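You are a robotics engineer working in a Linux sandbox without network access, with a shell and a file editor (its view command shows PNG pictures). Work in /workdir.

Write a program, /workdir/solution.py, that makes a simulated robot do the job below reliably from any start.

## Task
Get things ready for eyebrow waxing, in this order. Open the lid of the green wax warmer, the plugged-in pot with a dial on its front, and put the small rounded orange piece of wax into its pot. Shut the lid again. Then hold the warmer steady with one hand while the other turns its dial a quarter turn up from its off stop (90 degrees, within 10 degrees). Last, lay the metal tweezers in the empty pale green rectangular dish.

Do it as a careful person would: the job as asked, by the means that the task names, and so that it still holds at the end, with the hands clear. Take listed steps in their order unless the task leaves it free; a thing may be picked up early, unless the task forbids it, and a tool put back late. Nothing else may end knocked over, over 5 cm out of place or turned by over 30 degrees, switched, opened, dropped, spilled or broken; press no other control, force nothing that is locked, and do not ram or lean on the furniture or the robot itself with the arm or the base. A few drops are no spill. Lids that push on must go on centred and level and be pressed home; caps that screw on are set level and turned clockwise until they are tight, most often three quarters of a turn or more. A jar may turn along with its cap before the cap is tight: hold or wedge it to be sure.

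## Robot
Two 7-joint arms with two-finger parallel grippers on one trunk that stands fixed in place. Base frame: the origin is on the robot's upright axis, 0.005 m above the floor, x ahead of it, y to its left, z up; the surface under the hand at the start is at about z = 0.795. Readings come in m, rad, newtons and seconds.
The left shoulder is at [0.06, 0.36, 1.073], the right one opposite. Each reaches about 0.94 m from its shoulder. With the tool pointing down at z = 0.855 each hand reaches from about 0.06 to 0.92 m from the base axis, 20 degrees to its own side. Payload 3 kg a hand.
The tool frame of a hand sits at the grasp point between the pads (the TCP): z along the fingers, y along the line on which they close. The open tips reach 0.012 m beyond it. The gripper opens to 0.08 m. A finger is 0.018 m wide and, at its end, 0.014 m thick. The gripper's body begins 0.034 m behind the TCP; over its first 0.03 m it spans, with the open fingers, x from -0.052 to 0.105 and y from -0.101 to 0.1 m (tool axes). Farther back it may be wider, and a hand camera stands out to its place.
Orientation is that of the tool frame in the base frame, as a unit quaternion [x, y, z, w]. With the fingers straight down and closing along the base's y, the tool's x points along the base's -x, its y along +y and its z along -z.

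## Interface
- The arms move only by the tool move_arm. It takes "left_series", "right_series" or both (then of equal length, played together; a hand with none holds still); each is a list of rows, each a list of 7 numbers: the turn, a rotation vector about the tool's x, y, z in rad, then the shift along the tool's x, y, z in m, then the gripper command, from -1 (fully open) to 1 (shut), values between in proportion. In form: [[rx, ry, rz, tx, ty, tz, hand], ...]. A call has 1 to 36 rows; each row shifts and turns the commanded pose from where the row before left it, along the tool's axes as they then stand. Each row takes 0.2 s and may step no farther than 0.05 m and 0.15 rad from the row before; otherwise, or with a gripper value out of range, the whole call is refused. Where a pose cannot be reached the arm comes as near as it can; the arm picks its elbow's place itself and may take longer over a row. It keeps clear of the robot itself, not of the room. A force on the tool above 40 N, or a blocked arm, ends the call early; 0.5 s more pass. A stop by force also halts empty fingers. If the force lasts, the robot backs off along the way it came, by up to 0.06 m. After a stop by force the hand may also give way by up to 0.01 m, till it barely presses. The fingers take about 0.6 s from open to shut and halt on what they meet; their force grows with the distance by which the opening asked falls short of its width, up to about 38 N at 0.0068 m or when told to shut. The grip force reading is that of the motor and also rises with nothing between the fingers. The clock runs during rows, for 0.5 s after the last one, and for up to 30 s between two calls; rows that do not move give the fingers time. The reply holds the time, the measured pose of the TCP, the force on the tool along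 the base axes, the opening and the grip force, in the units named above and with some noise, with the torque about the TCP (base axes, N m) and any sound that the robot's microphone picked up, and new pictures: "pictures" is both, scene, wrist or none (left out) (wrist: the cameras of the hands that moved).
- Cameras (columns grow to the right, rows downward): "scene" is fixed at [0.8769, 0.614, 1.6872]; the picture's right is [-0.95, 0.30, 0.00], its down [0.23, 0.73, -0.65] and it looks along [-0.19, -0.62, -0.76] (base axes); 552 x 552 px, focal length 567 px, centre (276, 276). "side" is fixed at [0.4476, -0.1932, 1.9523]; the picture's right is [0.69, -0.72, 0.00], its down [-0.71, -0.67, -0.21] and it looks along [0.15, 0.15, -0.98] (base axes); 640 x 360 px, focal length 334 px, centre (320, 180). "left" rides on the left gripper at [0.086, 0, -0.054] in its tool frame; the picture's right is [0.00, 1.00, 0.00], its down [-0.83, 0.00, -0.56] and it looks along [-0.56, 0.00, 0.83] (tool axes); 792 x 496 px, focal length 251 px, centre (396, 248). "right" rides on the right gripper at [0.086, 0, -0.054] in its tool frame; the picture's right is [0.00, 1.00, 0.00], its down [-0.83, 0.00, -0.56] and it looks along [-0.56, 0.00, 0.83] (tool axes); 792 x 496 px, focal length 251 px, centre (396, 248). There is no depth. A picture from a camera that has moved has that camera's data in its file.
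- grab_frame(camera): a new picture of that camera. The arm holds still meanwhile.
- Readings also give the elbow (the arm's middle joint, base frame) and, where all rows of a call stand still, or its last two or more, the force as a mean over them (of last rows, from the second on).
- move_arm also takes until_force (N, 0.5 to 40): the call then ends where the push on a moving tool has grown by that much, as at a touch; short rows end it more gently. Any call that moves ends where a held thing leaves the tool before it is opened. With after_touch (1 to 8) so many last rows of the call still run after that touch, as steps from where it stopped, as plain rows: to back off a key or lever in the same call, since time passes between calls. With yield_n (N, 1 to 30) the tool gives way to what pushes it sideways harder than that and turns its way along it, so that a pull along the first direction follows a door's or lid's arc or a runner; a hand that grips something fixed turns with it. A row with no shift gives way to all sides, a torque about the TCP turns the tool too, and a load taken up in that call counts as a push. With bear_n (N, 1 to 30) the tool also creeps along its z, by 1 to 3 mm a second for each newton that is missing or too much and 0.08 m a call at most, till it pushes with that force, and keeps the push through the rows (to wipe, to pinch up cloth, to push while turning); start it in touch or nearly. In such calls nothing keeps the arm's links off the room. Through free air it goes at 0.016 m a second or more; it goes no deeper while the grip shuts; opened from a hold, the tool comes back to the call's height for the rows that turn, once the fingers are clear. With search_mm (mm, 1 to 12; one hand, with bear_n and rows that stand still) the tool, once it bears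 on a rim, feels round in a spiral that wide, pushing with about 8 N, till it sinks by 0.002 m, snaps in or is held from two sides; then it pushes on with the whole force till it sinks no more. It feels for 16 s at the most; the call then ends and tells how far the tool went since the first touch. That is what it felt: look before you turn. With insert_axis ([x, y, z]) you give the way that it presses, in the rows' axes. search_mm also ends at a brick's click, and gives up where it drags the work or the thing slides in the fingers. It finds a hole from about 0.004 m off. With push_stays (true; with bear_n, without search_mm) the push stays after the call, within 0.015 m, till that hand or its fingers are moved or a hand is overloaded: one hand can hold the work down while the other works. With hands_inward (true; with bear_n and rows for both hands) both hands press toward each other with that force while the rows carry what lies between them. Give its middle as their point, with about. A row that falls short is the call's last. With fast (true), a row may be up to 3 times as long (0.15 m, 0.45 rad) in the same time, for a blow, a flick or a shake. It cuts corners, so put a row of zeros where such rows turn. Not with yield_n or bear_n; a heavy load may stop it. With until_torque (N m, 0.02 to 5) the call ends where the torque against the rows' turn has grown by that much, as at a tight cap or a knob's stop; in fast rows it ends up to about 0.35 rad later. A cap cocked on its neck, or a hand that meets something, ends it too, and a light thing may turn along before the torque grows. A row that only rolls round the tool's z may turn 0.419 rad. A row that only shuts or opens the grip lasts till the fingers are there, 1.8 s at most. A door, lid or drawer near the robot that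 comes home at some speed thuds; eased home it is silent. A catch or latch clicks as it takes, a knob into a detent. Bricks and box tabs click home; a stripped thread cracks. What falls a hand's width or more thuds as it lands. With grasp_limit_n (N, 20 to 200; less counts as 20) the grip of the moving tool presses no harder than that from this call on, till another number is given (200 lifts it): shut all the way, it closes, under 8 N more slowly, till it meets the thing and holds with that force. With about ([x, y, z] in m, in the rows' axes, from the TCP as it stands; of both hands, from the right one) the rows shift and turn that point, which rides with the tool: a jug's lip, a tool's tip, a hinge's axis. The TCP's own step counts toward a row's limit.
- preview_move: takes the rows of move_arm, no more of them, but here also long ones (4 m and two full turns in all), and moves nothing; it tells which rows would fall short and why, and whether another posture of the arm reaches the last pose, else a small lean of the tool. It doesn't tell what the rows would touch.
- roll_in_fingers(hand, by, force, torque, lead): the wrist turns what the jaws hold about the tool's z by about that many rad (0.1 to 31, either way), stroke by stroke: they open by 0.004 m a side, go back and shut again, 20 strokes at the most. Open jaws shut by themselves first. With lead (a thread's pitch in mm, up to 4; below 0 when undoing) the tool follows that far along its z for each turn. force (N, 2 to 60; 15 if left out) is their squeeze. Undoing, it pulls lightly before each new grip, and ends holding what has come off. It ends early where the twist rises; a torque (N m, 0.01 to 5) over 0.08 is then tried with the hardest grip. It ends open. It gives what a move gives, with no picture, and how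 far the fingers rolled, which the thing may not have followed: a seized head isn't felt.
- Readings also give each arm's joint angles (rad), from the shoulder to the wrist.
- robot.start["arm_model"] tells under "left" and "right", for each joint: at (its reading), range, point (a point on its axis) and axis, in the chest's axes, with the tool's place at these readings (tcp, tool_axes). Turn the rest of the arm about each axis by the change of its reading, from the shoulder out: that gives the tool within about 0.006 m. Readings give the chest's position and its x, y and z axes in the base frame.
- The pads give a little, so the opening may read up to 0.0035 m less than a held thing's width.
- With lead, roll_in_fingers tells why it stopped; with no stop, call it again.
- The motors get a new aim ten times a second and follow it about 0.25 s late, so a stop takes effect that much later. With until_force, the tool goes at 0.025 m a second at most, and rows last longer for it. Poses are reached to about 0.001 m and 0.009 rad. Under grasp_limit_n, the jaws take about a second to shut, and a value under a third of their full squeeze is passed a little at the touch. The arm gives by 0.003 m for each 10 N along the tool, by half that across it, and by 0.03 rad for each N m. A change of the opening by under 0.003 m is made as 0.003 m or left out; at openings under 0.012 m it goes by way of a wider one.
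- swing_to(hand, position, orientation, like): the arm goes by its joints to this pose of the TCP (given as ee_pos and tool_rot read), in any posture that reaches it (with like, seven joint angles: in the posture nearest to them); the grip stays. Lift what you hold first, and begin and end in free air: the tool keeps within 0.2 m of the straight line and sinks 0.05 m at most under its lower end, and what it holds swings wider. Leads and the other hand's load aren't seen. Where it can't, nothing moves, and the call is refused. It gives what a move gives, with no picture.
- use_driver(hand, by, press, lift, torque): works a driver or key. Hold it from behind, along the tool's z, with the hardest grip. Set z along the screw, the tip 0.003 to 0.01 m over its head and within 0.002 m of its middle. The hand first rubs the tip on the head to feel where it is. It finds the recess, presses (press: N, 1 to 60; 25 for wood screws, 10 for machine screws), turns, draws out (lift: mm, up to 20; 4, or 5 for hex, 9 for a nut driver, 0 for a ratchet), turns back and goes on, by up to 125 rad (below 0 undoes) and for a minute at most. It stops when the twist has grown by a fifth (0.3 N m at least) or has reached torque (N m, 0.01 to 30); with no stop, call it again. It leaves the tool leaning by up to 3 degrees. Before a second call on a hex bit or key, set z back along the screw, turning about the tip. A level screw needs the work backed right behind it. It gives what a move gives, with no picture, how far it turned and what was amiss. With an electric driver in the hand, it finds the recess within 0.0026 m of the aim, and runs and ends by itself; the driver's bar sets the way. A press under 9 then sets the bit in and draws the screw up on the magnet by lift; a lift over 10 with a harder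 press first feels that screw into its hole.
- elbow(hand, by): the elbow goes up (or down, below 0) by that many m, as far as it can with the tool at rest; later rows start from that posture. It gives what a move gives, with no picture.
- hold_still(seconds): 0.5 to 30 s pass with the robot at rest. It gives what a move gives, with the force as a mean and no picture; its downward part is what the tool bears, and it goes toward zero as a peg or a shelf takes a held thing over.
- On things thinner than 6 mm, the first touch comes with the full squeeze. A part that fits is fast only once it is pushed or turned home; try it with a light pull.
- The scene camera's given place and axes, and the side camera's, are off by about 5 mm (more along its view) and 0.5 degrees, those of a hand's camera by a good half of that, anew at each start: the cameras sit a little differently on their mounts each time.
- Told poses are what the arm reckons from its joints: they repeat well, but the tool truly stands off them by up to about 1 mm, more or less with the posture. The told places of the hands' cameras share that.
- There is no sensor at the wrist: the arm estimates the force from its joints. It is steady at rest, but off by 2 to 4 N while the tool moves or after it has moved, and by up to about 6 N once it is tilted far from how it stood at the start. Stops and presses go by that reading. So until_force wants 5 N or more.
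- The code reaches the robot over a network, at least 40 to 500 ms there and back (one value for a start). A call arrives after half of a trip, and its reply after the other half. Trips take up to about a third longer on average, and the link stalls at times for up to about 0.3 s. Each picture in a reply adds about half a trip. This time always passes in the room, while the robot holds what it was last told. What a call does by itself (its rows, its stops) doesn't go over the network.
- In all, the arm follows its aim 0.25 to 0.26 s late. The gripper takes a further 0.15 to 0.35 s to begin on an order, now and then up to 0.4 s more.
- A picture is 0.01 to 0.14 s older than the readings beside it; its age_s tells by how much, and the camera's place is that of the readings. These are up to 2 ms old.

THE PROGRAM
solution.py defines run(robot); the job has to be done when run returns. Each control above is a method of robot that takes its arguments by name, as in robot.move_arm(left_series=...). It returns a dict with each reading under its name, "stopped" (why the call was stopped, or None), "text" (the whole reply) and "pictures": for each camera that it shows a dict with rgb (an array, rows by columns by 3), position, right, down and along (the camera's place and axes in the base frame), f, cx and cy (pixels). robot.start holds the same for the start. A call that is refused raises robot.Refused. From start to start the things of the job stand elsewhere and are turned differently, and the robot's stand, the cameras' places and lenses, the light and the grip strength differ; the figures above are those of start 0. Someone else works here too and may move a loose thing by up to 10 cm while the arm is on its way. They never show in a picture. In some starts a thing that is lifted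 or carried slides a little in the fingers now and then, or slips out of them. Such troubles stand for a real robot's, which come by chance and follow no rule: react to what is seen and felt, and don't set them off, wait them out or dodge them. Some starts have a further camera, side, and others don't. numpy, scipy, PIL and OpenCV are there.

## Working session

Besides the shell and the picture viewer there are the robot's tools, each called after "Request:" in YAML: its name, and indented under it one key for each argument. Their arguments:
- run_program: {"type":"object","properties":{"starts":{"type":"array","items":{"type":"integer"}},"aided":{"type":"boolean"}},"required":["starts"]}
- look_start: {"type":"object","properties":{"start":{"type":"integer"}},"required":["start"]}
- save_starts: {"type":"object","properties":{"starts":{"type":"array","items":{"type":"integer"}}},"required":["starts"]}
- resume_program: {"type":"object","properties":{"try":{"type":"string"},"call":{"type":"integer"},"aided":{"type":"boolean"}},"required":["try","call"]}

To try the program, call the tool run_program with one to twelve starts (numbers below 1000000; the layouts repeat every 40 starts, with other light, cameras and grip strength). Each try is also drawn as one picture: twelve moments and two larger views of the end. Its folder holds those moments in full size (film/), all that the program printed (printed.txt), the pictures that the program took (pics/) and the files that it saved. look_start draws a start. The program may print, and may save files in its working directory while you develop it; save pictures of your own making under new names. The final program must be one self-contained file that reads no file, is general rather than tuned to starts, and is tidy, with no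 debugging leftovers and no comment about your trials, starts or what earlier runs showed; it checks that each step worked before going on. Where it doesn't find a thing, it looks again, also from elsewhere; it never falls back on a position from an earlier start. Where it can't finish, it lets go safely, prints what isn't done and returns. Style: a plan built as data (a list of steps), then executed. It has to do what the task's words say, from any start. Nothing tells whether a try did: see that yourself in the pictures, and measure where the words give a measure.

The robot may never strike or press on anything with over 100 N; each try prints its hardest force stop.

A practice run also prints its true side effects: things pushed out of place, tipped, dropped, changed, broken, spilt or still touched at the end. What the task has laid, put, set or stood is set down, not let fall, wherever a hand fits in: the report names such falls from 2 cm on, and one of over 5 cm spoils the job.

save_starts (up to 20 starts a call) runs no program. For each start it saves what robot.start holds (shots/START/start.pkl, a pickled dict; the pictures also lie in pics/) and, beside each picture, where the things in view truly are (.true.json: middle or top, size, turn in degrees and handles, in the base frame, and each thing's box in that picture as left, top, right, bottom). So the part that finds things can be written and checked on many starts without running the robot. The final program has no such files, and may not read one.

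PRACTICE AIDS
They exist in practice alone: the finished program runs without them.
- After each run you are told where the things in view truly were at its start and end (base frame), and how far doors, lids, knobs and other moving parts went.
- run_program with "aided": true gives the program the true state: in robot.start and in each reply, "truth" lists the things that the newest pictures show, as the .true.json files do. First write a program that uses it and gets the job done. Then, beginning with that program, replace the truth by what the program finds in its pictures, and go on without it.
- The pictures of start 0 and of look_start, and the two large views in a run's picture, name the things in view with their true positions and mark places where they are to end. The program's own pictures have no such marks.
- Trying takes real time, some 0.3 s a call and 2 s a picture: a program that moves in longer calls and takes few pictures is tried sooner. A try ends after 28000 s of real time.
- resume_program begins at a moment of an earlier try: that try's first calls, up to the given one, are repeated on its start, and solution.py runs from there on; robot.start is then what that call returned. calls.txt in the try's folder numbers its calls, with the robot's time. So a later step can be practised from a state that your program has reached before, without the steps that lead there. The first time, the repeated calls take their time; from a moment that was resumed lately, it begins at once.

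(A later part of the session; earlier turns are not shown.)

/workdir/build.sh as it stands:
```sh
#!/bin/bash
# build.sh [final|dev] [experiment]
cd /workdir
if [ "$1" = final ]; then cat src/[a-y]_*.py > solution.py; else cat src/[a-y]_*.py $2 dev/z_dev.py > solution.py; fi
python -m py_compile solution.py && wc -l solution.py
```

Request:
run_program:
  starts: [1001,1003,1004,1013,1031,1032,1033,1035,1036,1038,1040,1041]

```text
start 1001: the program ran to its end; ended at 318 s after 154 calls; force stops 1, the hardest at 40 N; side effects: none; picture: runs/035_start1001/film.png
truly, at the start (base frame, m): wax warmer lid middle [0.885, -0.064, 0.938], turned to 18.0 degrees (shut 0.0, open 100.0); wax block middle [0.474, 0.156, 0.818], turned -167.0 degrees; wax warmer middle [0.877, -0.064, 0.858], turned -95.0 degrees; wax warmer dial middle [0.792, -0.046, 0.85], turned to 0.0 degrees (shut 0.0, open 140.0); tweezers middle [0.401, -0.214, 0.812], turned 20.0 degrees; wax dish middle [0.441, -0.408, 0.818], turned 148.0 degrees; dabber dish middle [0.645, -0.174, 0.899], slid to -0.0 (shut 0.0, open 0.004); makeup mirror head middle [0.88, -0.305, 1.041], turned to 0.0 degrees (shut 0.0, open 40.0); gel pot lid middle [0.636, -0.284, 0.836], turned -95.0 degrees; first false fingernail middle [0.63, -0.352, 0.829], turned -95.0 degrees; second false fingernail middle [0.629, -0.368, 0.829], turned -95.0 degrees; third false fingernail middle [0.627, -0.384, 0.829], turned -95.0 degrees; fourth false fingernail middle [0.626, -0.4, 0.829], turned -95.0 degrees; first false fingernail middle [0.68, -0.356, 0.829], turned -95.0 degrees; fifth false fingernail middle [0.625, -0.415, 0.829], turned -95.0 degrees; second false fingernail middle [0.679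, -0.372, 0.829], turned -95.0 degrees
truly, at the end (base frame, m): wax warmer lid middle [0.876, -0.062, 0.918], turned to -0.0 degrees (shut 0.0, open 100.0); wax block middle [43.44, 13.926, -99.982], turned 178.0 degrees; wax warmer middle [0.873, -0.062, 0.858], turned -93.0 degrees; wax warmer dial middle [0.788, -0.046, 0.85], turned to 91.7 degrees (shut 0.0, open 140.0); tweezers middle [0.441, -0.409, 0.816], turned 57.0 degrees; wax dish middle [0.441, -0.408, 0.818], turned 148.0 degrees; fifth false fingernail middle [0.625, -0.415, 0.829], turned -95.0 degrees; fourth false fingernail middle [0.626, -0.4, 0.829], turned -95.0 degrees; third false fingernail middle [0.627, -0.384, 0.829], turned -95.0 degrees; second false fingernail middle [0.629, -0.368, 0.829], turned -95.0 degrees; first false fingernail middle [0.63, -0.352, 0.829], turned -95.0 degrees
truly, parts that move: wax warmer lid turns from 0 (shut) to 100 (open) degrees: 18 at the start, 0 to 92.2 on the way, -0 at the end; wax warmer dial turns from 0 (shut) to 140 (open) degrees: 0 at the start, 0 to 91.7 on the way, 91.7 at the end; dabber dish slides from 0 (shut) to 4 (open) mm: -0 at the start, -0 to -0 on the way, -0 at the end; makeup mirror head turns from 0 (shut) to 40 (open) degrees: 0 at the start, 0 to 0 on the way, 0 at the end; mirror light button slides from 0 (shut) to 2 (open) mm: -0 at the start, -0 to -0 on the way, -0 at the end; roller set switch turns from -11 (shut) to 11 (open) degrees: -11 at the start, -11 to -11 on the way, -11 at the end; roller set lid turns from 0 (shut) to 92 (open) degrees: -0 at the start, -0 to -0 on the way, -0 at the end; nail care drawer slides from 0 (shut) to 425 (open) mm: 0 at the start, 0 to 0 on the way, 0 at the end
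Done.

start 1003: the program ran to its end; ended at 320 s after 147 calls; force stops 0; side effects: none; picture: runs/035_start1003/film.png
truly, at the start (base frame, m): wax warmer lid middle [0.852, 0.025, 0.911], turned to 8.9 degrees (shut 0.0, open 100.0); wax block middle [0.715, 0.067, 0.801], turned 124.0 degrees; wax warmer middle [0.847, 0.025, 0.841], turned -88.0 degrees; wax warmer dial middle [0.761, 0.032, 0.833], turned to 0.0 degrees (shut 0.0, open 140.0); tweezers middle [0.408, -0.062, 0.795], turned 50.0 degrees; wax dish middle [0.488, -0.362, 0.801], turned -133.0 degrees; makeup mirror head middle [0.88, -0.214, 1.024], turned to 0.0 degrees (shut 0.0, open 40.0); dabber dish middle [0.631, -0.113, 0.882], slid to -0.0 (shut 0.0, open 0.004); gel pot lid middle [0.635, -0.223, 0.819], turned -88.0 degrees; first false fingernail middle [0.637, -0.291, 0.812], turned -88.0 degrees; polish remover dabber middle [0.631, -0.113, 0.834], turned -88.0 degrees; second false fingernail middle [0.638, -0.307, 0.812], turned -88.0 degrees; first false fingernail middle [0.687, -0.289, 0.812], turned -88.0 degrees; third false fingernail middle [0.639, -0.323, 0.812], turned -88.0 degrees; gel polish pot middle [0.635, -0.223, 0.803], turned -88.0 degrees; second false fingernail middle [0.688, -0.305, 0.812], turned -88.0 degrees
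truly, at the end (base frame, m): wax warmer lid middle [0.851, 0.027, 0.901], turned to -0.0 degrees (shut 0.0, open 100.0); wax block middle [41.388, 19.098, -99.999], turned 115.0 degrees; wax warmer middle [0.848, 0.027, 0.841], turned -87.0 degrees; wax warmer dial middle [0.761, 0.032, 0.833], turned to 90.8 degrees (shut 0.0, open 140.0); tweezers middle [0.486, -0.362, 0.799], turned 139.0 degrees; wax dish middle [0.488, -0.362, 0.801], turned -133.0 degrees; spare toothbrush head middle [0.599, 0.471, 0.83], turned -88.0 degrees; spare toothbrush head middle [0.6, 0.441, 0.83], turned -88.0 degrees
truly, parts that move: wax warmer lid turns from 0 (shut) to 100 (open) degrees: 8.9 at the start, -0 to 93.3 on the way, -0 at the end; wax warmer dial turns from 0 (shut) to 140 (open) degrees: 0 at the start, 0 to 90.9 on the way, 90.8 at the end; makeup mirror head turns from 0 (shut) to 40 (open) degrees: 0 at the start, 0 to 0 on the way, 0 at the end; dabber dish slides from 0 (shut) to 4 (open) mm: -0 at the start, -0 to -0 on the way, -0 at the end; roller set switch turns from -11 (shut) to 11 (open) degrees: -11 at the start, -11 to -11 on the way, -11 at the end; roller set lid turns from 0 (shut) to 92 (open) degrees: -0 at the start, -0 to -0 on the way, -0 at the end; mirror light button slides from 0 (shut) to 2 (open) mm: -0 at the start, -0 to -0 on the way, -0 at the end; nail care drawer slides from 0 (shut) to 425 (open) mm: 0 at the start, 0 to 0 on the way, 0 at the end
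Done.

start 1004: the program ran to its end; ended at 359 s after 154 calls; force stops 0; side effects: none; picture: runs/035_start1004/film.png
truly, at the start (base frame, m): wax warmer lid middle [0.859, -0.012, 0.912], turned to -0.0 degrees (shut 0.0, open 100.0); wax block middle [0.367, 0.198, 0.812], turned 159.0 degrees; wax warmer middle [0.857, -0.012, 0.852], turned -87.0 degrees; wax warmer dial middle [0.77, -0.007, 0.844], turned to 0.0 degrees (shut 0.0, open 140.0); tweezers middle [0.4, 0.101, 0.806], turned -174.0 degrees; wax dish middle [0.487, -0.158, 0.812], turned -112.0 degrees; hot roller middle [0.647, 0.201, 0.834], turned -87.0 degrees; dabber dish middle [0.642, -0.154, 0.893], slid to -0.0 (shut 0.0, open 0.004); hot roller middle [0.642, 0.281, 0.834], turned -87.0 degrees; hot roller middle [0.691, 0.243, 0.834], turned -87.0 degrees; hot roller middle [0.687, 0.323, 0.834], turned -87.0 degrees; spare toothbrush head middle [0.603, 0.4, 0.841], turned -87.0 degrees; polish remover dabber middle [0.642, -0.154, 0.845], turned -87.0 degrees; spare toothbrush head middle [0.601, 0.43, 0.841], turned -87.0 degrees; gel pot lid middle [0.648, -0.264, 0.83], turned -87.0 degrees; makeup mirror head middle [0.893, -0.251, 1.035], turned to 0.0 degrees (shut 0.0, open 40.0)
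truly, at the end (base frame, m): wax warmer lid middle [0.864, -0.016, 0.912], turned to -0.0 degrees (shut 0.0, open 100.0); wax block middle [41.087, 19.707, -99.988], turned 166.0 degrees; wax warmer middle [0.861, -0.016, 0.852], turned -84.0 degrees; wax warmer dial middle [0.775, -0.015, 0.844], turned to 87.2 degrees (shut 0.0, open 140.0); tweezers middle [0.488, -0.156, 0.81], turned 158.0 degrees; wax dish middle [0.488, -0.158, 0.812], turned -112.0 degrees; spare toothbrush head middle [0.601, 0.43, 0.841], turned -87.0 degrees; spare toothbrush head middle [0.603, 0.4, 0.841], turned -87.0 degrees
truly, parts that move: wax warmer lid turns from 0 (shut) to 100 (open) degrees: -0 at the start, -0 to 85.7 on the way, -0 at the end; wax warmer dial turns from 0 (shut) to 140 (open) degrees: 0 at the start, 0 to 87.2 on the way, 87.2 at the end; dabber dish slides from 0 (shut) to 4 (open) mm: -0 at the start, -0 to -0 on the way, -0 at the end; makeup mirror head turns from 0 (shut) to 40 (open) degrees: 0 at the start, 0 to 0 on the way, 0 at the end; roller set switch turns from -11 (shut) to 11 (open) degrees: -11 at the start, -11 to -11 on the way, -11 at the end; roller set lid turns from 0 (shut) to 92 (open) degrees: -0 at the start, -0 to -0 on the way, -0 at the end; mirror light button slides from 0 (shut) to 2 (open) mm: -0 at the start, -0 to -0 on the way, -0 at the end; nail care drawer slides from 0 (shut) to 425 (open) mm: 0 at the start, 0 to 0 on the way, 0 at the end
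Done.

start 1013: the program ran to its end; ended at 347 s after 145 calls; force stops 0; side effects: none; picture: runs/035_start1013/film.png
truly, at the start (base frame, m): wax warmer lid middle [0.817, -0.083, 0.936], turned to 19.1 degrees (shut 0.0, open 100.0); wax block middle [0.516, 0.102, 0.814], turned -114.0 degrees; wax warmer middle [0.808, -0.082, 0.854], turned -92.0 degrees; wax warmer dial middle [0.723, -0.07, 0.846], turned to 0.0 degrees (shut 0.0, open 140.0); tweezers middle [0.413, -0.189, 0.808], turned -148.0 degrees; wax dish middle [0.399, -0.331, 0.814], turned -33.0 degrees; makeup mirror head middle [0.824, -0.323, 1.037], turned to 0.0 degrees (shut 0.0, open 40.0); hot roller middle [0.617, 0.148, 0.836], turned -92.0 degrees; dabber dish middle [0.583, -0.205, 0.896], slid to -0.0 (shut 0.0, open 0.004); hot roller middle [0.665, 0.186, 0.836], turned -92.0 degrees; hot roller middle [0.62, 0.228, 0.836], turned -92.0 degrees; roller set lid middle [0.82, 0.207, 0.896], turned to -0.0 degrees (shut 0.0, open 92.0); roller set switch middle [0.741, 0.14, 0.826], turned to -11.0 degrees (shut -11.0, open 11.0); hot roller middle [0.668, 0.266, 0.836], turned -92.0 degrees; nail polish bottle middle [0.918, -0.357, 1.372], turned -88.0 degrees; nail polish bottle middle [0.922, -0.406, 1.372], turned -96.0 degrees
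truly, at the end (base frame, m): wax warmer lid middle [0.804, -0.083, 0.914], turned to -0.0 degrees (shut 0.0, open 100.0); wax block middle [42.572, 16.138, -99.986], turned -115.0 degrees; wax warmer middle [0.801, -0.083, 0.854], turned -91.0 degrees; wax warmer dial middle [0.716, -0.072, 0.846], turned to 90.0 degrees (shut 0.0, open 140.0); tweezers middle [0.399, -0.332, 0.812], turned -122.0 degrees; wax dish middle [0.4, -0.331, 0.814], turned -33.0 degrees; fan timer dial middle [0.154, -0.784, 1.201], turned to 0.0 degrees (shut 0.0, open 270.0); fifth false fingernail middle [0.575, -0.447, 0.825], turned -92.0 degrees; fourth false fingernail middle [0.575, -0.431, 0.825], turned -92.0 degrees; spare toothbrush head middle [0.591, 0.38, 0.843], turned -92.0 degrees; third false fingernail middle [0.576, -0.415, 0.825], turned -92.0 degrees; second false fingernail middle [0.576, -0.399, 0.825], turned -92.0 degrees; first false fingernail middle [0.577, -0.383, 0.825], turned -92.0 degrees; spare toothbrush head middle [0.59, 0.35, 0.843], turned -92.0 degrees; press-on nail stand middle [0.576, -0.415, 0.814], turned -92.0 degrees; gel pot lid middle [0.579, -0.315, 0.832], turned -92.0 degrees
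truly, parts that move: wax warmer lid turns from 0 (shut) to 100 (open) degrees: 19.1 at the start, -0 to 93.3 on the way, -0 at the end; wax warmer dial turns from 0 (shut) to 140 (open) degrees: 0 at the start, 0 to 90 on the way, 90 at the end; makeup mirror head turns from 0 (shut) to 40 (open) degrees: 0 at the start, 0 to 0 on the way, 0 at the end; dabber dish slides from 0 (shut) to 4 (open) mm: -0 at the start, -0 to -0 on the way, -0 at the end; roller set lid turns from 0 (shut) to 92 (open) degrees: -0 at the start, -0 to -0 on the way, -0 at the end; roller set switch turns from -11 (shut) to 11 (open) degrees: -11 at the start, -11 to -11 on the way, -11 at the end; mirror light button slides from 0 (shut) to 2 (open) mm: -0 at the start, -0 to -0 on the way, -0 at the end; nail care drawer slides from 0 (shut) to 425 (open) mm: 0 at the start, 0 to 0 on the way, 0 at the end
Done.

start 1031: the program ran to its end; ended at 405 s after 180 calls; force stops 0; side effects: none; picture: runs/035_start1031/film.png
truly, at the start (base frame, m): wax warmer lid middle [0.842, -0.015, 0.907], turned to -0.0 degrees (shut 0.0, open 100.0); wax block middle [0.394, 0.238, 0.807], turned 5.0 degrees; wax warmer middle [0.839, -0.015, 0.847], turned -88.0 degrees; wax warmer dial middle [0.753, -0.007, 0.839], turned to 0.0 degrees (shut 0.0, open 140.0); tweezers middle [0.497, -0.062, 0.801], turned -179.0 degrees; wax dish middle [0.442, -0.213, 0.807], turned -67.0 degrees; makeup mirror head middle [0.87, -0.254, 1.03], turned to 0.0 degrees (shut 0.0, open 40.0); nail polish bottle middle [0.965, -0.283, 1.365], turned -84.0 degrees; nail polish bottle middle [0.973, -0.331, 1.365], turned -92.0 degrees; dabber dish middle [0.622, -0.151, 0.888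], slid to -0.0 (shut 0.0, open 0.004)
truly, at the end (base frame, m): wax warmer lid middle [0.834, -0.02, 0.907], turned to -0.0 degrees (shut 0.0, open 100.0); wax block middle [41.529, 18.737, -99.993], turned -32.0 degrees; wax warmer middle [0.832, -0.02, 0.847], turned -88.0 degrees; wax warmer dial middle [0.746, -0.013, 0.839], turned to 89.5 degrees (shut 0.0, open 140.0); tweezers middle [0.443, -0.214, 0.805], turned -155.0 degrees; wax dish middle [0.444, -0.213, 0.807], turned -66.0 degrees; spare toothbrush head middle [0.595, 0.433, 0.836], turned -88.0 degrees; spare toothbrush head middle [0.596, 0.403, 0.836], turned -88.0 degrees; fifth false fingernail middle [0.629, -0.393, 0.818], turned -88.0 degrees; fourth false fingernail middle [0.628, -0.377, 0.818], turned -88.0 degrees; third false fingernail middle [0.628, -0.361, 0.818], turned -88.0 degrees
truly, parts that move: wax warmer lid turns from 0 (shut) to 100 (open) degrees: -0 at the start, -0 to 93.8 on the way, -0 at the end; wax warmer dial turns from 0 (shut) to 140 (open) degrees: 0 at the start, 0 to 89.5 on the way, 89.5 at the end; makeup mirror head turns from 0 (shut) to 40 (open) degrees: 0 at the start, 0 to 0 on the way, 0 at the end; dabber dish slides from 0 (shut) to 4 (open) mm: -0 at the start, -0 to -0 on the way, -0 at the end; mirror light button slides from 0 (shut) to 2 (open) mm: -0 at the start, -0 to -0 on the way, -0 at the end; roller set switch turns from -11 (shut) to 11 (open) degrees: -11 at the start, -11 to -11 on the way, -11 at the end; roller set lid turns from 0 (shut) to 92 (open) degrees: -0 at the start, -0 to -0 on the way, -0 at the end; face powder lid turns from 0 (shut) to 120 (open) degrees: -0 at the start, -0 to -0 on the way, -0 at the end
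hold the warmer and turn its dial a quarter turn: the dial stands at 81 degrees
Done.

start 1032: the program ran to its end; ended at 304 s after 152 calls; force stops 0; side effects: none; picture: runs/035_start1032/film.png
truly, at the start (base frame, m): wax warmer lid middle [0.858, -0.105, 0.926], turned to 12.4 degrees (shut 0.0, open 100.0); wax block middle [0.667, -0.093, 0.812], turned 68.0 degrees; wax warmer middle [0.852, -0.105, 0.852], turned -96.0 degrees; wax warmer dial middle [0.768, -0.086, 0.844], turned to 0.0 degrees (shut 0.0, open 140.0); tweezers middle [0.362, -0.129, 0.806], turned 20.0 degrees; wax dish middle [0.487, -0.17, 0.812], turned -27.0 degrees; dabber dish middle [0.619, -0.211, 0.893], slid to -0.0 (shut 0.0, open 0.004); gel pot lid middle [0.607, -0.32, 0.829], turned -96.0 degrees; makeup mirror head middle [0.851, -0.346, 1.035], turned to 0.0 degrees (shut 0.0, open 40.0); polish remover dabber middle [0.619, -0.211, 0.844], turned -96.0 degrees; first false fingernail middle [0.6, -0.388, 0.822], turned -96.0 degrees; gel polish pot middle [0.607, -0.32, 0.814], turned -96.0 degrees; second false fingernail middle [0.598, -0.404, 0.822], turned -96.0 degrees; third false fingernail middle [0.597, -0.42, 0.822], turned -96.0 degrees; fourth false fingernail middle [0.595, -0.436, 0.822], turned -96.0 degrees; hot roller middle [0.679, 0.139, 0.834], turned -96.0 degrees
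truly, at the end (base frame, m): wax warmer lid middle [0.856, -0.104, 0.911], turned to -0.0 degrees (shut 0.0, open 100.0); wax block middle [43.679, 13.056, -99.988], turned 34.0 degrees; wax warmer middle [0.853, -0.104, 0.852], turned -95.0 degrees; wax warmer dial middle [0.769, -0.086, 0.844], turned to 91.6 degrees (shut 0.0, open 140.0); tweezers middle [0.487, -0.169, 0.81], turned 63.0 degrees; wax dish middle [0.487, -0.171, 0.812], turned -27.0 degrees; fifth false fingernail middle [0.593, -0.452, 0.822], turned -96.0 degrees; fourth false fingernail middle [0.595, -0.436, 0.822], turned -96.0 degrees; third false fingernail middle [0.597, -0.42, 0.822], turned -96.0 degrees; second false fingernail middle [0.598, -0.404, 0.822], turned -96.0 degrees; first false fingernail middle [0.6, -0.388, 0.822], turned -96.0 degrees; press-on nail stand middle [0.597, -0.42, 0.812], turned -96.0 degrees; gel pot lid middle [0.607, -0.32, 0.829], turned -96.0 degrees; dabber dish middle [0.619, -0.211, 0.893], slid to -0.0 (shut 0.0, open 0.004); fifth false fingernail middle [0.643, -0.457, 0.822], turned -96.0 degrees; fourth false fingernail middle [0.645, -0.441, 0.822], turned -96.0 degrees
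truly, parts that move: wax warmer lid turns from 0 (shut) to 100 (open) degrees: 12.4 at the start, -0 to 92.2 on the way, -0 at the end; wax warmer dial turns from 0 (shut) to 140 (open) degrees: 0 at the start, 0 to 91.6 on the way, 91.6 at the end; dabber dish slides from 0 (shut) to 4 (open) mm: -0 at the start, -0 to -0 on the way, -0 at the end; makeup mirror head turns from 0 (shut) to 40 (open) degrees: 0 at the start, 0 to 0 on the way, 0 at the end; mirror light button slides from 0 (shut) to 2 (open) mm: -0 at the start, -0 to -0 on the way, -0 at the end; roller set switch turns from -11 (shut) to 11 (open) degrees: -11 at the start, -11 to -11 on the way, -11 at the end; roller set lid turns from 0 (shut) to 92 (open) degrees: -0 at the start, -0 to -0 on the way, -0 at the end; nail care drawer slides from 0 (shut) to 425 (open) mm: 80.6 at the start, 80.6 to 80.6 on the way, 80.6 at the end
Done.

start 1033: the program ran to its end; ended at 364 s after 151 calls; force stops 1, the hardest at 40 N; side effects: none; picture: runs/035_start1033/film.png
truly, at the start (base frame, m): wax warmer lid middle [0.809, -0.013, 0.911], turned to 5.8 degrees (shut 0.0, open 100.0); wax block middle [0.533, 0.075, 0.804], turned -85.0 degrees; wax warmer middle [0.806, -0.014, 0.844], turned -65.0 degrees; wax warmer dial middle [0.724, -0.042, 0.836], turned to 0.0 degrees (shut 0.0, open 140.0); tweezers middle [0.489, -0.019, 0.798], turned 142.0 degrees; wax dish middle [0.401, -0.408, 0.804], turned 14.0 degrees; makeup mirror head middle [0.822, -0.265, 1.027], turned to 0.0 degrees (shut 0.0, open 40.0); dabber dish middle [0.573, -0.165, 0.885], slid to -0.0 (shut 0.0, open 0.004); gel pot lid middle [0.577, -0.275, 0.822], turned -88.0 degrees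; polish remover dabber middle [0.573, -0.165, 0.837], turned -88.0 degrees; first false fingernail middle [0.58, -0.343, 0.815], turned -88.0 degrees; gel polish pot middle [0.577, -0.275, 0.806], turned -88.0 degrees; second false fingernail middle [0.581, -0.359, 0.815], turned -88.0 degrees; first false fingernail middle [0.63, -0.341, 0.815], turned -88.0 degrees; second false fingernail middle [0.631, -0.357, 0.815], turned -88.0 degrees; third false fingernail middle [0.582, -0.375, 0.815], turned -88.0 degrees
truly, at the end (base frame, m): wax warmer lid middle [0.809, -0.019, 0.904], turned to -0.0 degrees (shut 0.0, open 100.0); wax block middle [41.236, 19.245, -99.996], turned -89.0 degrees; wax warmer middle [0.807, -0.02, 0.844], turned -64.0 degrees; wax warmer dial middle [0.725, -0.049, 0.836], turned to 87.2 degrees (shut 0.0, open 140.0); tweezers middle [0.401, -0.409, 0.802], turned -75.0 degrees; wax dish middle [0.401, -0.408, 0.804], turned 14.0 degrees; spare toothbrush head middle [0.538, 0.419, 0.833], turned -88.0 degrees; spare toothbrush head middle [0.54, 0.389, 0.833], turned -88.0 degrees; fifth false fingernail middle [0.583, -0.407, 0.815], turned -88.0 degrees; fourth false fingernail middle [0.582, -0.391, 0.815], turned -88.0 degrees; third false fingernail middle [0.582, -0.375, 0.815], turned -88.0 degrees; second false fingernail middle [0.581, -0.359, 0.815], turned -88.0 degrees; pacifier middle [0.541, 0.604, 0.818], turned -88.0 degrees; first false fingernail middle [0.58, -0.343, 0.815], turned -88.0 degrees; press-on nail stand middle [0.582, -0.375, 0.804], turned -88.0 degrees; hot roller middle [0.578, 0.27, 0.826], turned -88.0 degrees
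truly, parts that move: wax warmer lid turns from 0 (shut) to 100 (open) degrees: 5.8 at the start, 0 to 92.7 on the way, -0 at the end; wax warmer dial turns from 0 (shut) to 140 (open) degrees: 0 at the start, 0 to 87.2 on the way, 87.2 at the end; makeup mirror head turns from 0 (shut) to 40 (open) degrees: 0 at the start, 0 to 0 on the way, 0 at the end; dabber dish slides from 0 (shut) to 4 (open) mm: -0 at the start, -0 to -0 on the way, -0 at the end; roller set switch turns from -11 (shut) to 11 (open) degrees: -11 at the start, -11 to -11 on the way, -11 at the end; roller set lid turns from 0 (shut) to 92 (open) degrees: -0 at the start, -0 to -0 on the way, -0 at the end; mirror light button slides from 0 (shut) to 2 (open) mm: -0 at the start, -0 to -0 on the way, -0 at the end; nail care drawer slides from 0 (shut) to 425 (open) mm: 0 at the start, 0 to 0 on the way, 0 at the end
Done.

start 1035: the program ran to its end; ended at 307 s after 151 calls; force stops 0; side effects: none; picture: runs/035_start1035/film.png
truly, at the start (base frame, m): wax warmer lid middle [0.879, 0.031, 0.909], turned to -0.0 degrees (shut 0.0, open 100.0); wax block middle [0.38, 0.263, 0.809], turned -30.0 degrees; wax warmer middle [0.876, 0.031, 0.849], turned -85.0 degrees; wax warmer dial middle [0.79, 0.034, 0.841], turned to 0.0 degrees (shut 0.0, open 140.0); tweezers middle [0.453, -0.086, 0.803], turned -135.0 degrees; wax dish middle [0.463, -0.313, 0.809], turned -19.0 degrees; hot roller middle [0.655, 0.318, 0.831], turned -85.0 degrees; hot roller middle [0.661, 0.238, 0.831], turned -85.0 degrees; hot roller middle [0.705, 0.282, 0.831], turned -85.0 degrees; hot roller middle [0.698, 0.362, 0.831], turned -85.0 degrees; roller set lid middle [0.856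, 0.32, 0.891], turned to -0.0 degrees (shut 0.0, open 92.0); spare toothbrush head middle [0.612, 0.436, 0.838], turned -85.0 degrees; dabber dish middle [0.666, -0.116, 0.891], slid to -0.0 (shut 0.0, open 0.004); spare toothbrush head middle [0.61, 0.466, 0.838], turned -85.0 degrees; roller set switch middle [0.785, 0.244, 0.821], turned to -11.0 degrees (shut -11.0, open 11.0); makeup mirror head middle [0.919, -0.207, 1.032], turned to 0.0 degrees (shut 0.0, open 40.0)
truly, at the end (base frame, m): wax warmer lid middle [0.878, 0.03, 0.909], turned to -0.0 degrees (shut 0.0, open 100.0); wax block middle [40.581, 20.789, -99.99], turned -79.0 degrees; wax warmer middle [0.875, 0.03, 0.849], turned -87.0 degrees; wax warmer dial middle [0.789, 0.035, 0.841], turned to 88.4 degrees (shut 0.0, open 140.0); tweezers middle [0.463, -0.314, 0.807], turned -108.0 degrees; wax dish middle [0.463, -0.313, 0.809], turned -19.0 degrees; spare toothbrush head middle [0.61, 0.466, 0.838], turned -85.0 degrees; spare toothbrush head middle [0.612, 0.436, 0.838], turned -85.0 degrees
truly, parts that move: wax warmer lid turns from 0 (shut) to 100 (open) degrees: -0 at the start, -0 to 85.3 on the way, -0 at the end; wax warmer dial turns from 0 (shut) to 140 (open) degrees: 0 at the start, 0 to 88.4 on the way, 88.4 at the end; roller set lid turns from 0 (shut) to 92 (open) degrees: -0 at the start, -0 to -0 on the way, -0 at the end; dabber dish slides from 0 (shut) to 4 (open) mm: -0 at the start, -0 to -0 on the way, -0 at the end; roller set switch turns from -11 (shut) to 11 (open) degrees: -11 at the start, -11 to -11 on the way, -11 at the end; makeup mirror head turns from 0 (shut) to 40 (open) degrees: 0 at the start, 0 to 0 on the way, 0 at the end; mirror light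 button slides from 0 (shut) to 2 (open) mm: -0 at the start, -0 to -0 on the way, -0 at the end; nail care drawer slides from 0 (shut) to 425 (open) mm: 47.8 at the start, 47.8 to 47.8 on the way, 47.8 at the end
Done.

start 1036: the simulator could not run this start; take another

start 1038: the program ran to its end; ended at 354 s after 153 calls; force stops 0; side effects: none; picture: runs/035_start1038/film.png
truly, at the start (base frame, m): wax warmer lid middle [0.854, -0.12, 0.925], turned to 16.7 degrees (shut 0.0, open 100.0); wax block middle [0.562, -0.031, 0.806], turned -177.0 degrees; wax warmer middle [0.846, -0.119, 0.846], turned -97.0 degrees; wax warmer dial middle [0.762, -0.099, 0.838], turned to 0.0 degrees (shut 0.0, open 140.0); tweezers middle [0.46, -0.136, 0.8], turned 92.0 degrees; wax dish middle [0.361, -0.377, 0.806], turned 94.0 degrees; dabber dish middle [0.61, -0.221, 0.887], slid to -0.0 (shut 0.0, open 0.004); makeup mirror head middle [0.84, -0.36, 1.029], turned to 0.0 degrees (shut 0.0, open 40.0); hot roller middle [0.676, 0.127, 0.828], turned -97.0 degrees; gel pot lid middle [0.597, -0.33, 0.824], turned -97.0 degrees; polish remover dabber middle [0.61, -0.221, 0.839], turned -97.0 degrees; first false fingernail middle [0.589, -0.398, 0.817], turned -97.0 degrees; second false fingernail middle [0.587, -0.414, 0.817], turned -97.0 degrees; hot roller middle [0.728, 0.161, 0.828], turned -97.0 degrees; third false fingernail middle [0.585, -0.43, 0.817], turned -97.0 degrees; gel polish pot middle [0.597, -0.33, 0.808], turned -97.0 degrees
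truly, at the end (base frame, m): wax warmer lid middle [0.846, -0.118, 0.906], turned to -0.0 degrees (shut 0.0, open 100.0); wax block middle [43.891, 12.309, -99.994], turned 179.0 degrees; wax warmer middle [0.844, -0.118, 0.846], turned -95.0 degrees; wax warmer dial middle [0.759, -0.101, 0.838], turned to 92.7 degrees (shut 0.0, open 140.0); tweezers middle [0.361, -0.375, 0.804], turned 4.0 degrees; wax dish middle [0.362, -0.377, 0.806], turned 93.0 degrees; fifth false fingernail middle [0.581, -0.461, 0.817], turned -97.0 degrees; fourth false fingernail middle [0.583, -0.446, 0.817], turned -97.0 degrees; third false fingernail middle [0.585, -0.43, 0.817], turned -97.0 degrees; second false fingernail middle [0.587, -0.414, 0.817], turned -97.0 degrees; first false fingernail middle [0.589, -0.398, 0.817], turned -97.0 degrees; press-on nail stand middle [0.585, -0.43, 0.806], turned -97.0 degrees; gel pot lid middle [0.597, -0.33, 0.824], turned -97.0 degrees; dabber dish middle [0.61, -0.221, 0.887], slid to -0.0 (shut 0.0, open 0.004); fifth false fingernail middle [0.631, -0.468, 0.817], turned -97.0 degrees; fourth false fingernail middle [0.633, -0.452, 0.817], turned -97.0 degrees
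truly, parts that move: wax warmer lid turns from 0 (shut) to 100 (open) degrees: 16.7 at the start, 0 to 92.7 on the way, -0 at the end; wax warmer dial turns from 0 (shut) to 140 (open) degrees: 0 at the start, 0 to 92.7 on the way, 92.7 at the end; dabber dish slides from 0 (shut) to 4 (open) mm: -0 at the start, -0 to -0 on the way, -0 at the end; makeup mirror head turns from 0 (shut) to 40 (open) degrees: 0 at the start, 0 to 0 on the way, 0 at the end; mirror light button slides from 0 (shut) to 2 (open) mm: -0 at the start, -0 to -0 on the way, -0 at the end; roller set switch turns from -11 (shut) to 11 (open) degrees: -11 at the start, -11 to -11 on the way, -11 at the end; roller set lid turns from 0 (shut) to 92 (open) degrees: -0 at the start, -0 to -0 on the way, -0 at the end; nail care drawer slides from 0 (shut) to 425 (open) mm: 0 at the start, 0 to 0 on the way, 0 at the end
Done.

start 1040: the simulator could not run this start; take another

start 1041: the program ran to its end; ended at 377 s after 157 calls; force stops 0; side effects: none; picture: runs/035_start1041/film.png
truly, at the start (base frame, m): wax warmer lid middle [0.882, -0.064, 0.914], turned to 10.3 degrees (shut 0.0, open 100.0); wax block middle [0.474, 0.156, 0.802], turned -167.0 degrees; wax warmer middle [0.877, -0.064, 0.842], turned -95.0 degrees; wax warmer dial middle [0.792, -0.046, 0.834], turned to 0.0 degrees (shut 0.0, open 140.0); tweezers middle [0.401, -0.214, 0.796], turned 20.0 degrees; wax dish middle [0.441, -0.408, 0.802], turned 148.0 degrees; dabber dish middle [0.645, -0.174, 0.884], slid to -0.0 (shut 0.0, open 0.004); gel pot lid middle [0.636, -0.284, 0.82], turned -95.0 degrees; polish remover dabber middle [0.645, -0.174, 0.835], turned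 -95.0 degrees; first false fingernail middle [0.63, -0.352, 0.813], turned -95.0 degrees; second false fingernail middle [0.629, -0.368, 0.813], turned -95.0 degrees; third false fingernail middle [0.627, -0.384, 0.813], turned -95.0 degrees; gel polish pot middle [0.636, -0.284, 0.804], turned -95.0 degrees; fourth false fingernail middle [0.626, -0.4, 0.813], turned -95.0 degrees; makeup mirror head middle [0.88, -0.305, 1.025], turned to 0.0 degrees (shut 0.0, open 40.0); fifth false fingernail middle [0.625, -0.415, 0.813], turned -95.0 degrees
truly, at the end (base frame, m): wax warmer lid middle [0.883, -0.066, 0.902], turned to -0.0 degrees (shut 0.0, open 100.0); wax block middle [43.44, 13.926, -99.998], turned -169.0 degrees; wax warmer middle [0.88, -0.065, 0.842], turned -94.0 degrees; wax warmer dial middle [0.795, -0.05, 0.834], turned to 88.3 degrees (shut 0.0, open 140.0); tweezers middle [0.44, -0.407, 0.8], turned 61.0 degrees; wax dish middle [0.441, -0.408, 0.802], turned 148.0 degrees; fifth false fingernail middle [0.625, -0.415, 0.813], turned -95.0 degrees; fourth false fingernail middle [0.626, -0.4, 0.813], turned -95.0 degrees; third false fingernail middle [0.627, -0.384, 0.813], turned -95.0 degrees; second false fingernail middle [0.629, -0.368, 0.813], turned -95.0 degrees
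truly, parts that move: wax warmer lid turns from 0 (shut) to 100 (open) degrees: 10.3 at the start, -0 to 89.3 on the way, -0 at the end; wax warmer dial turns from 0 (shut) to 140 (open) degrees: 0 at the start, 0 to 88.3 on the way, 88.3 at the end; dabber dish slides from 0 (shut) to 4 (open) mm: -0 at the start, -0 to -0 on the way, -0 at the end; makeup mirror head turns from 0 (shut) to 40 (open) degrees: 0 at the start, 0 to 0 on the way, 0 at the end; mirror light button slides from 0 (shut) to 2 (open) mm: -0 at the start, -0 to -0 on the way, -0 at the end; roller set switch turns from -11 (shut) to 11 (open) degrees: -11 at the start, -11 to -11 on the way, -11 at the end; roller set lid turns from 0 (shut) to 92 (open) degrees: -0 at the start, -0 to -0 on the way, -0 at the end; nail care drawer slides from 0 (shut) to 425 (open) mm: 0 at the start, 0 to 0 on the way, 0 at the end
Done.
```

View /workdir/runs/035_start1033/film.png

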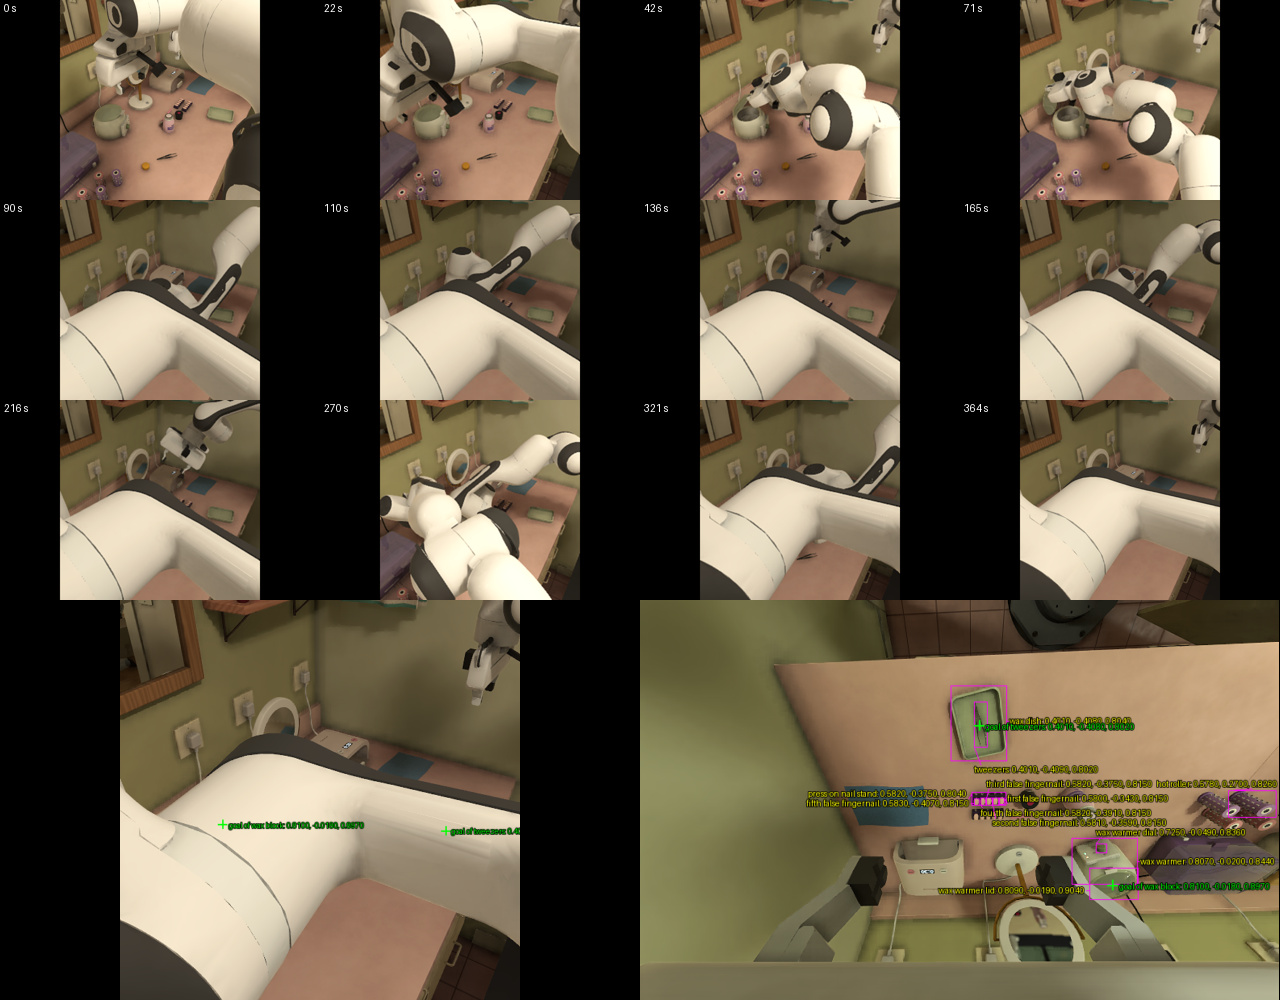

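```bash
cd /workdir && ./build.sh dev; grep -l "STOP" runs/02[5-9]*/log.txt runs/03*/log.txt | while read f; do grep STOP $f | sed 's/^[0-9]* [0-9.]* //; s/ [lr] \[.*STOP/ STOP/; s/[0-9.]\+/#/g' ; done | sort | uniq -c
```

```text
1389 solution.py
      6 lay_tweezers/lower/move STOP row # (left hand): the force on the tool changed by as much as 
      9 lay_tweezers/lower/move STOP row # (right hand): the force on the tool changed by as much as
      7 lay_tweezers/take/lower/move STOP row # (left hand): the force on the tool changed by as much as 
      9 lay_tweezers/take/lower/move STOP row # (right hand): the force on the tool changed by as much as
      8 shut_lid/lead_lid/move STOP row # (left hand): the force on the tool changed by as much as 
      2 shut_lid/lead_lid/move STOP row # (left hand): the force on the tool changed by as much as  heard: thud
      4 shut_lid/lead_lid/move STOP row # (right hand): the force on the tool changed by as much as
     11 turn_dial/steady/move STOP row # (left hand): the force on the tool changed by as much as 
      5 turn_dial/steady/move STOP row # (right hand): the force on the tool changed by as much as
```

Request:
run_program:
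  starts: [1001,1033,1031]
  aided: true

```text
start 1001: the program ran to its end; ended at 305 s after 154 calls; force stops 0; side effects: none; picture: runs/036_start1001/film.png
truly, at the start (base frame, m): wax warmer lid middle [0.885, -0.064, 0.938], turned to 18.0 degrees (shut 0.0, open 100.0); wax block middle [0.474, 0.156, 0.818], turned -167.0 degrees; wax warmer middle [0.877, -0.064, 0.858], turned -95.0 degrees; wax warmer dial middle [0.792, -0.046, 0.85], turned to 0.0 degrees (shut 0.0, open 140.0); tweezers middle [0.401, -0.214, 0.812], turned 20.0 degrees; wax dish middle [0.441, -0.408, 0.818], turned 148.0 degrees; dabber dish middle [0.645, -0.174, 0.899], slid to -0.0 (shut 0.0, open 0.004); makeup mirror head middle [0.88, -0.305, 1.041], turned to 0.0 degrees (shut 0.0, open 40.0); gel pot lid middle [0.636, -0.284, 0.836], turned -95.0 degrees; first false fingernail middle [0.63, -0.352, 0.829], turned -95.0 degrees; second false fingernail middle [0.629, -0.368, 0.829], turned -95.0 degrees; third false fingernail middle [0.627, -0.384, 0.829], turned -95.0 degrees; fourth false fingernail middle [0.626, -0.4, 0.829], turned -95.0 degrees; first false fingernail middle [0.68, -0.356, 0.829], turned -95.0 degrees; fifth false fingernail middle [0.625, -0.415, 0.829], turned -95.0 degrees; second false fingernail middle [0.679, -0.372, 0.829], turned -95.0 degrees
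truly, at the end (base frame, m): wax warmer lid middle [0.877, -0.061, 0.918], turned to -0.0 degrees (shut 0.0, open 100.0); wax block middle [43.44, 13.926, -99.982], turned -165.0 degrees; wax warmer middle [0.875, -0.061, 0.858], turned -95.0 degrees; wax warmer dial middle [0.79, -0.044, 0.85], turned to 90.6 degrees (shut 0.0, open 140.0); tweezers middle [0.442, -0.406, 0.816], turned 60.0 degrees; wax dish middle [0.443, -0.405, 0.818], turned 147.0 degrees; fifth false fingernail middle [0.625, -0.415, 0.829], turned -95.0 degrees; fourth false fingernail middle [0.626, -0.4, 0.829], turned -95.0 degrees; third false fingernail middle [0.627, -0.384, 0.829], turned -95.0 degrees; second false fingernail middle [0.629, -0.368, 0.829], turned -95.0 degrees; first false fingernail middle [0.63, -0.352, 0.829], turned -95.0 degrees
truly, parts that move: wax warmer lid turns from 0 (shut) to 100 (open) degrees: 18 at the start, 0 to 88.3 on the way, -0 at the end; wax warmer dial turns from 0 (shut) to 140 (open) degrees: 0 at the start, 0 to 90.6 on the way, 90.6 at the end; dabber dish slides from 0 (shut) to 4 (open) mm: -0 at the start, -0 to -0 on the way, -0 at the end; makeup mirror head turns from 0 (shut) to 40 (open) degrees: 0 at the start, 0 to 0 on the way, 0 at the end; mirror light button slides from 0 (shut) to 2 (open) mm: -0 at the start, -0 to -0 on the way, -0 at the end; roller set switch turns from -11 (shut) to 11 (open) degrees: -11 at the start, -11 to -11 on the way, -11 at the end; roller set lid turns from 0 (shut) to 92 (open) degrees: -0 at the start, -0 to -0 on the way, -0 at the end; nail care drawer slides from 0 (shut) to 425 (open) mm: 0 at the start, 0 to 0 on the way, 0 at the end
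Done.

start 1033: the program ran to its end; ended at 361 s after 152 calls; force stops 0; side effects: none; picture: runs/036_start1033/film.png
truly, at the start (base frame, m): wax warmer lid middle [0.809, -0.013, 0.911], turned to 5.8 degrees (shut 0.0, open 100.0); wax block middle [0.533, 0.075, 0.804], turned -85.0 degrees; wax warmer middle [0.806, -0.014, 0.844], turned -65.0 degrees; wax warmer dial middle [0.724, -0.042, 0.836], turned to 0.0 degrees (shut 0.0, open 140.0); tweezers middle [0.489, -0.019, 0.798], turned 142.0 degrees; wax dish middle [0.401, -0.408, 0.804], turned 14.0 degrees; makeup mirror head middle [0.822, -0.265, 1.027], turned to 0.0 degrees (shut 0.0, open 40.0); dabber dish middle [0.573, -0.165, 0.885], slid to -0.0 (shut 0.0, open 0.004); gel pot lid middle [0.577, -0.275, 0.822], turned -88.0 degrees; polish remover dabber middle [0.573, -0.165, 0.837], turned -88.0 degrees; first false fingernail middle [0.58, -0.343, 0.815], turned -88.0 degrees; gel polish pot middle [0.577, -0.275, 0.806], turned -88.0 degrees; second false fingernail middle [0.581, -0.359, 0.815], turned -88.0 degrees; first false fingernail middle [0.63, -0.341, 0.815], turned -88.0 degrees; second false fingernail middle [0.631, -0.357, 0.815], turned -88.0 degrees; third false fingernail middle [0.582, -0.375, 0.815], turned -88.0 degrees
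truly, at the end (base frame, m): wax warmer lid middle [0.806, -0.016, 0.904], turned to -0.0 degrees (shut 0.0, open 100.0); wax block middle [41.236, 19.245, -99.996], turned -86.0 degrees; wax warmer middle [0.803, -0.017, 0.844], turned -64.0 degrees; wax warmer dial middle [0.722, -0.046, 0.836], turned to 87.9 degrees (shut 0.0, open 140.0); tweezers middle [0.399, -0.408, 0.802], turned -74.0 degrees; wax dish middle [0.401, -0.408, 0.804], turned 14.0 degrees; spare toothbrush head middle [0.538, 0.419, 0.833], turned -88.0 degrees; spare toothbrush head middle [0.54, 0.389, 0.833], turned -88.0 degrees; fifth false fingernail middle [0.583, -0.407, 0.815], turned -88.0 degrees; fourth false fingernail middle [0.582, -0.391, 0.815], turned -88.0 degrees; third false fingernail middle [0.582, -0.375, 0.815], turned -88.0 degrees; second false fingernail middle [0.581, -0.359, 0.815], turned -88.0 degrees; pacifier middle [0.541, 0.604, 0.818], turned -88.0 degrees; first false fingernail middle [0.58, -0.343, 0.815], turned -88.0 degrees; press-on nail stand middle [0.582, -0.375, 0.804], turned -88.0 degrees; hot roller middle [0.578, 0.27, 0.826], turned -88.0 degrees
truly, parts that move: wax warmer lid turns from 0 (shut) to 100 (open) degrees: 5.8 at the start, -0 to 92.6 on the way, -0 at the end; wax warmer dial turns from 0 (shut) to 140 (open) degrees: 0 at the start, 0 to 87.9 on the way, 87.9 at the end; makeup mirror head turns from 0 (shut) to 40 (open) degrees: 0 at the start, 0 to 0 on the way, 0 at the end; dabber dish slides from 0 (shut) to 4 (open) mm: -0 at the start, -0 to -0 on the way, -0 at the end; roller set switch turns from -11 (shut) to 11 (open) degrees: -11 at the start, -11 to -11 on the way, -11 at the end; roller set lid turns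 from 0 (shut) to 92 (open) degrees: -0 at the start, -0 to -0 on the way, -0 at the end; mirror light button slides from 0 (shut) to 2 (open) mm: -0 at the start, -0 to -0 on the way, -0 at the end; nail care drawer slides from 0 (shut) to 425 (open) mm: 0 at the start, 0 to 0 on the way, 0 at the end
Done.

start 1031: the program ran to its end; ended at 310 s after 149 calls; force stops 0; side effects: none; picture: runs/036_start1031/film.png
truly, at the start (base frame, m): wax warmer lid middle [0.842, -0.015, 0.907], turned to -0.0 degrees (shut 0.0, open 100.0); wax block middle [0.394, 0.238, 0.807], turned 5.0 degrees; wax warmer middle [0.839, -0.015, 0.847], turned -88.0 degrees; wax warmer dial middle [0.753, -0.007, 0.839], turned to 0.0 degrees (shut 0.0, open 140.0); tweezers middle [0.497, -0.062, 0.801], turned -179.0 degrees; wax dish middle [0.442, -0.213, 0.807], turned -67.0 degrees; makeup mirror head middle [0.87, -0.254, 1.03], turned to 0.0 degrees (shut 0.0, open 40.0); nail polish bottle middle [0.965, -0.283, 1.365], turned -84.0 degrees; nail polish bottle middle [0.973, -0.331, 1.365], turned -92.0 degrees; dabber dish middle [0.622, -0.151, 0.888], slid to -0.0 (shut 0.0, open 0.004)
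truly, at the end (base frame, m): wax warmer lid middle [0.838, -0.016, 0.907], turned to -0.0 degrees (shut 0.0, open 100.0); wax block middle [41.529, 18.737, -99.993], turned -18.0 degrees; wax warmer middle [0.835, -0.017, 0.847], turned -88.0 degrees; wax warmer dial middle [0.749, -0.01, 0.839], turned to 86.4 degrees (shut 0.0, open 140.0); tweezers middle [0.444, -0.212, 0.805], turned -155.0 degrees; wax dish middle [0.445, -0.213, 0.807], turned -67.0 degrees; spare toothbrush head middle [0.595, 0.433, 0.836], turned -88.0 degrees; spare toothbrush head middle [0.596, 0.403, 0.836], turned -88.0 degrees; fifth false fingernail middle [0.629, -0.393, 0.818], turned -88.0 degrees; fourth false fingernail middle [0.628, -0.377, 0.818], turned -88.0 degrees; third false fingernail middle [0.628, -0.361, 0.818], turned -88.0 degrees
truly, parts that move: wax warmer lid turns from 0 (shut) to 100 (open) degrees: -0 at the start, -0 to 94.1 on the way, -0 at the end; wax warmer dial turns from 0 (shut) to 140 (open) degrees: 0 at the start, 0 to 86.4 on the way, 86.4 at the end; makeup mirror head turns from 0 (shut) to 40 (open) degrees: 0 at the start, 0 to 0 on the way, 0 at the end; dabber dish slides from 0 (shut) to 4 (open) mm: -0 at the start, -0 to -0 on the way, -0 at the end; mirror light button slides from 0 (shut) to 2 (open) mm: -0 at the start, -0 to -0 on the way, -0 at the end; roller set switch turns from -11 (shut) to 11 (open) degrees: -11 at the start, -11 to -11 on the way, -11 at the end; roller set lid turns from 0 (shut) to 92 (open) degrees: -0 at the start, -0 to -0 on the way, -0 at the end; face powder lid turns from 0 (shut) to 120 (open) degrees: -0 at the start, -0 to -0 on the way, -0 at the end
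Done.
```

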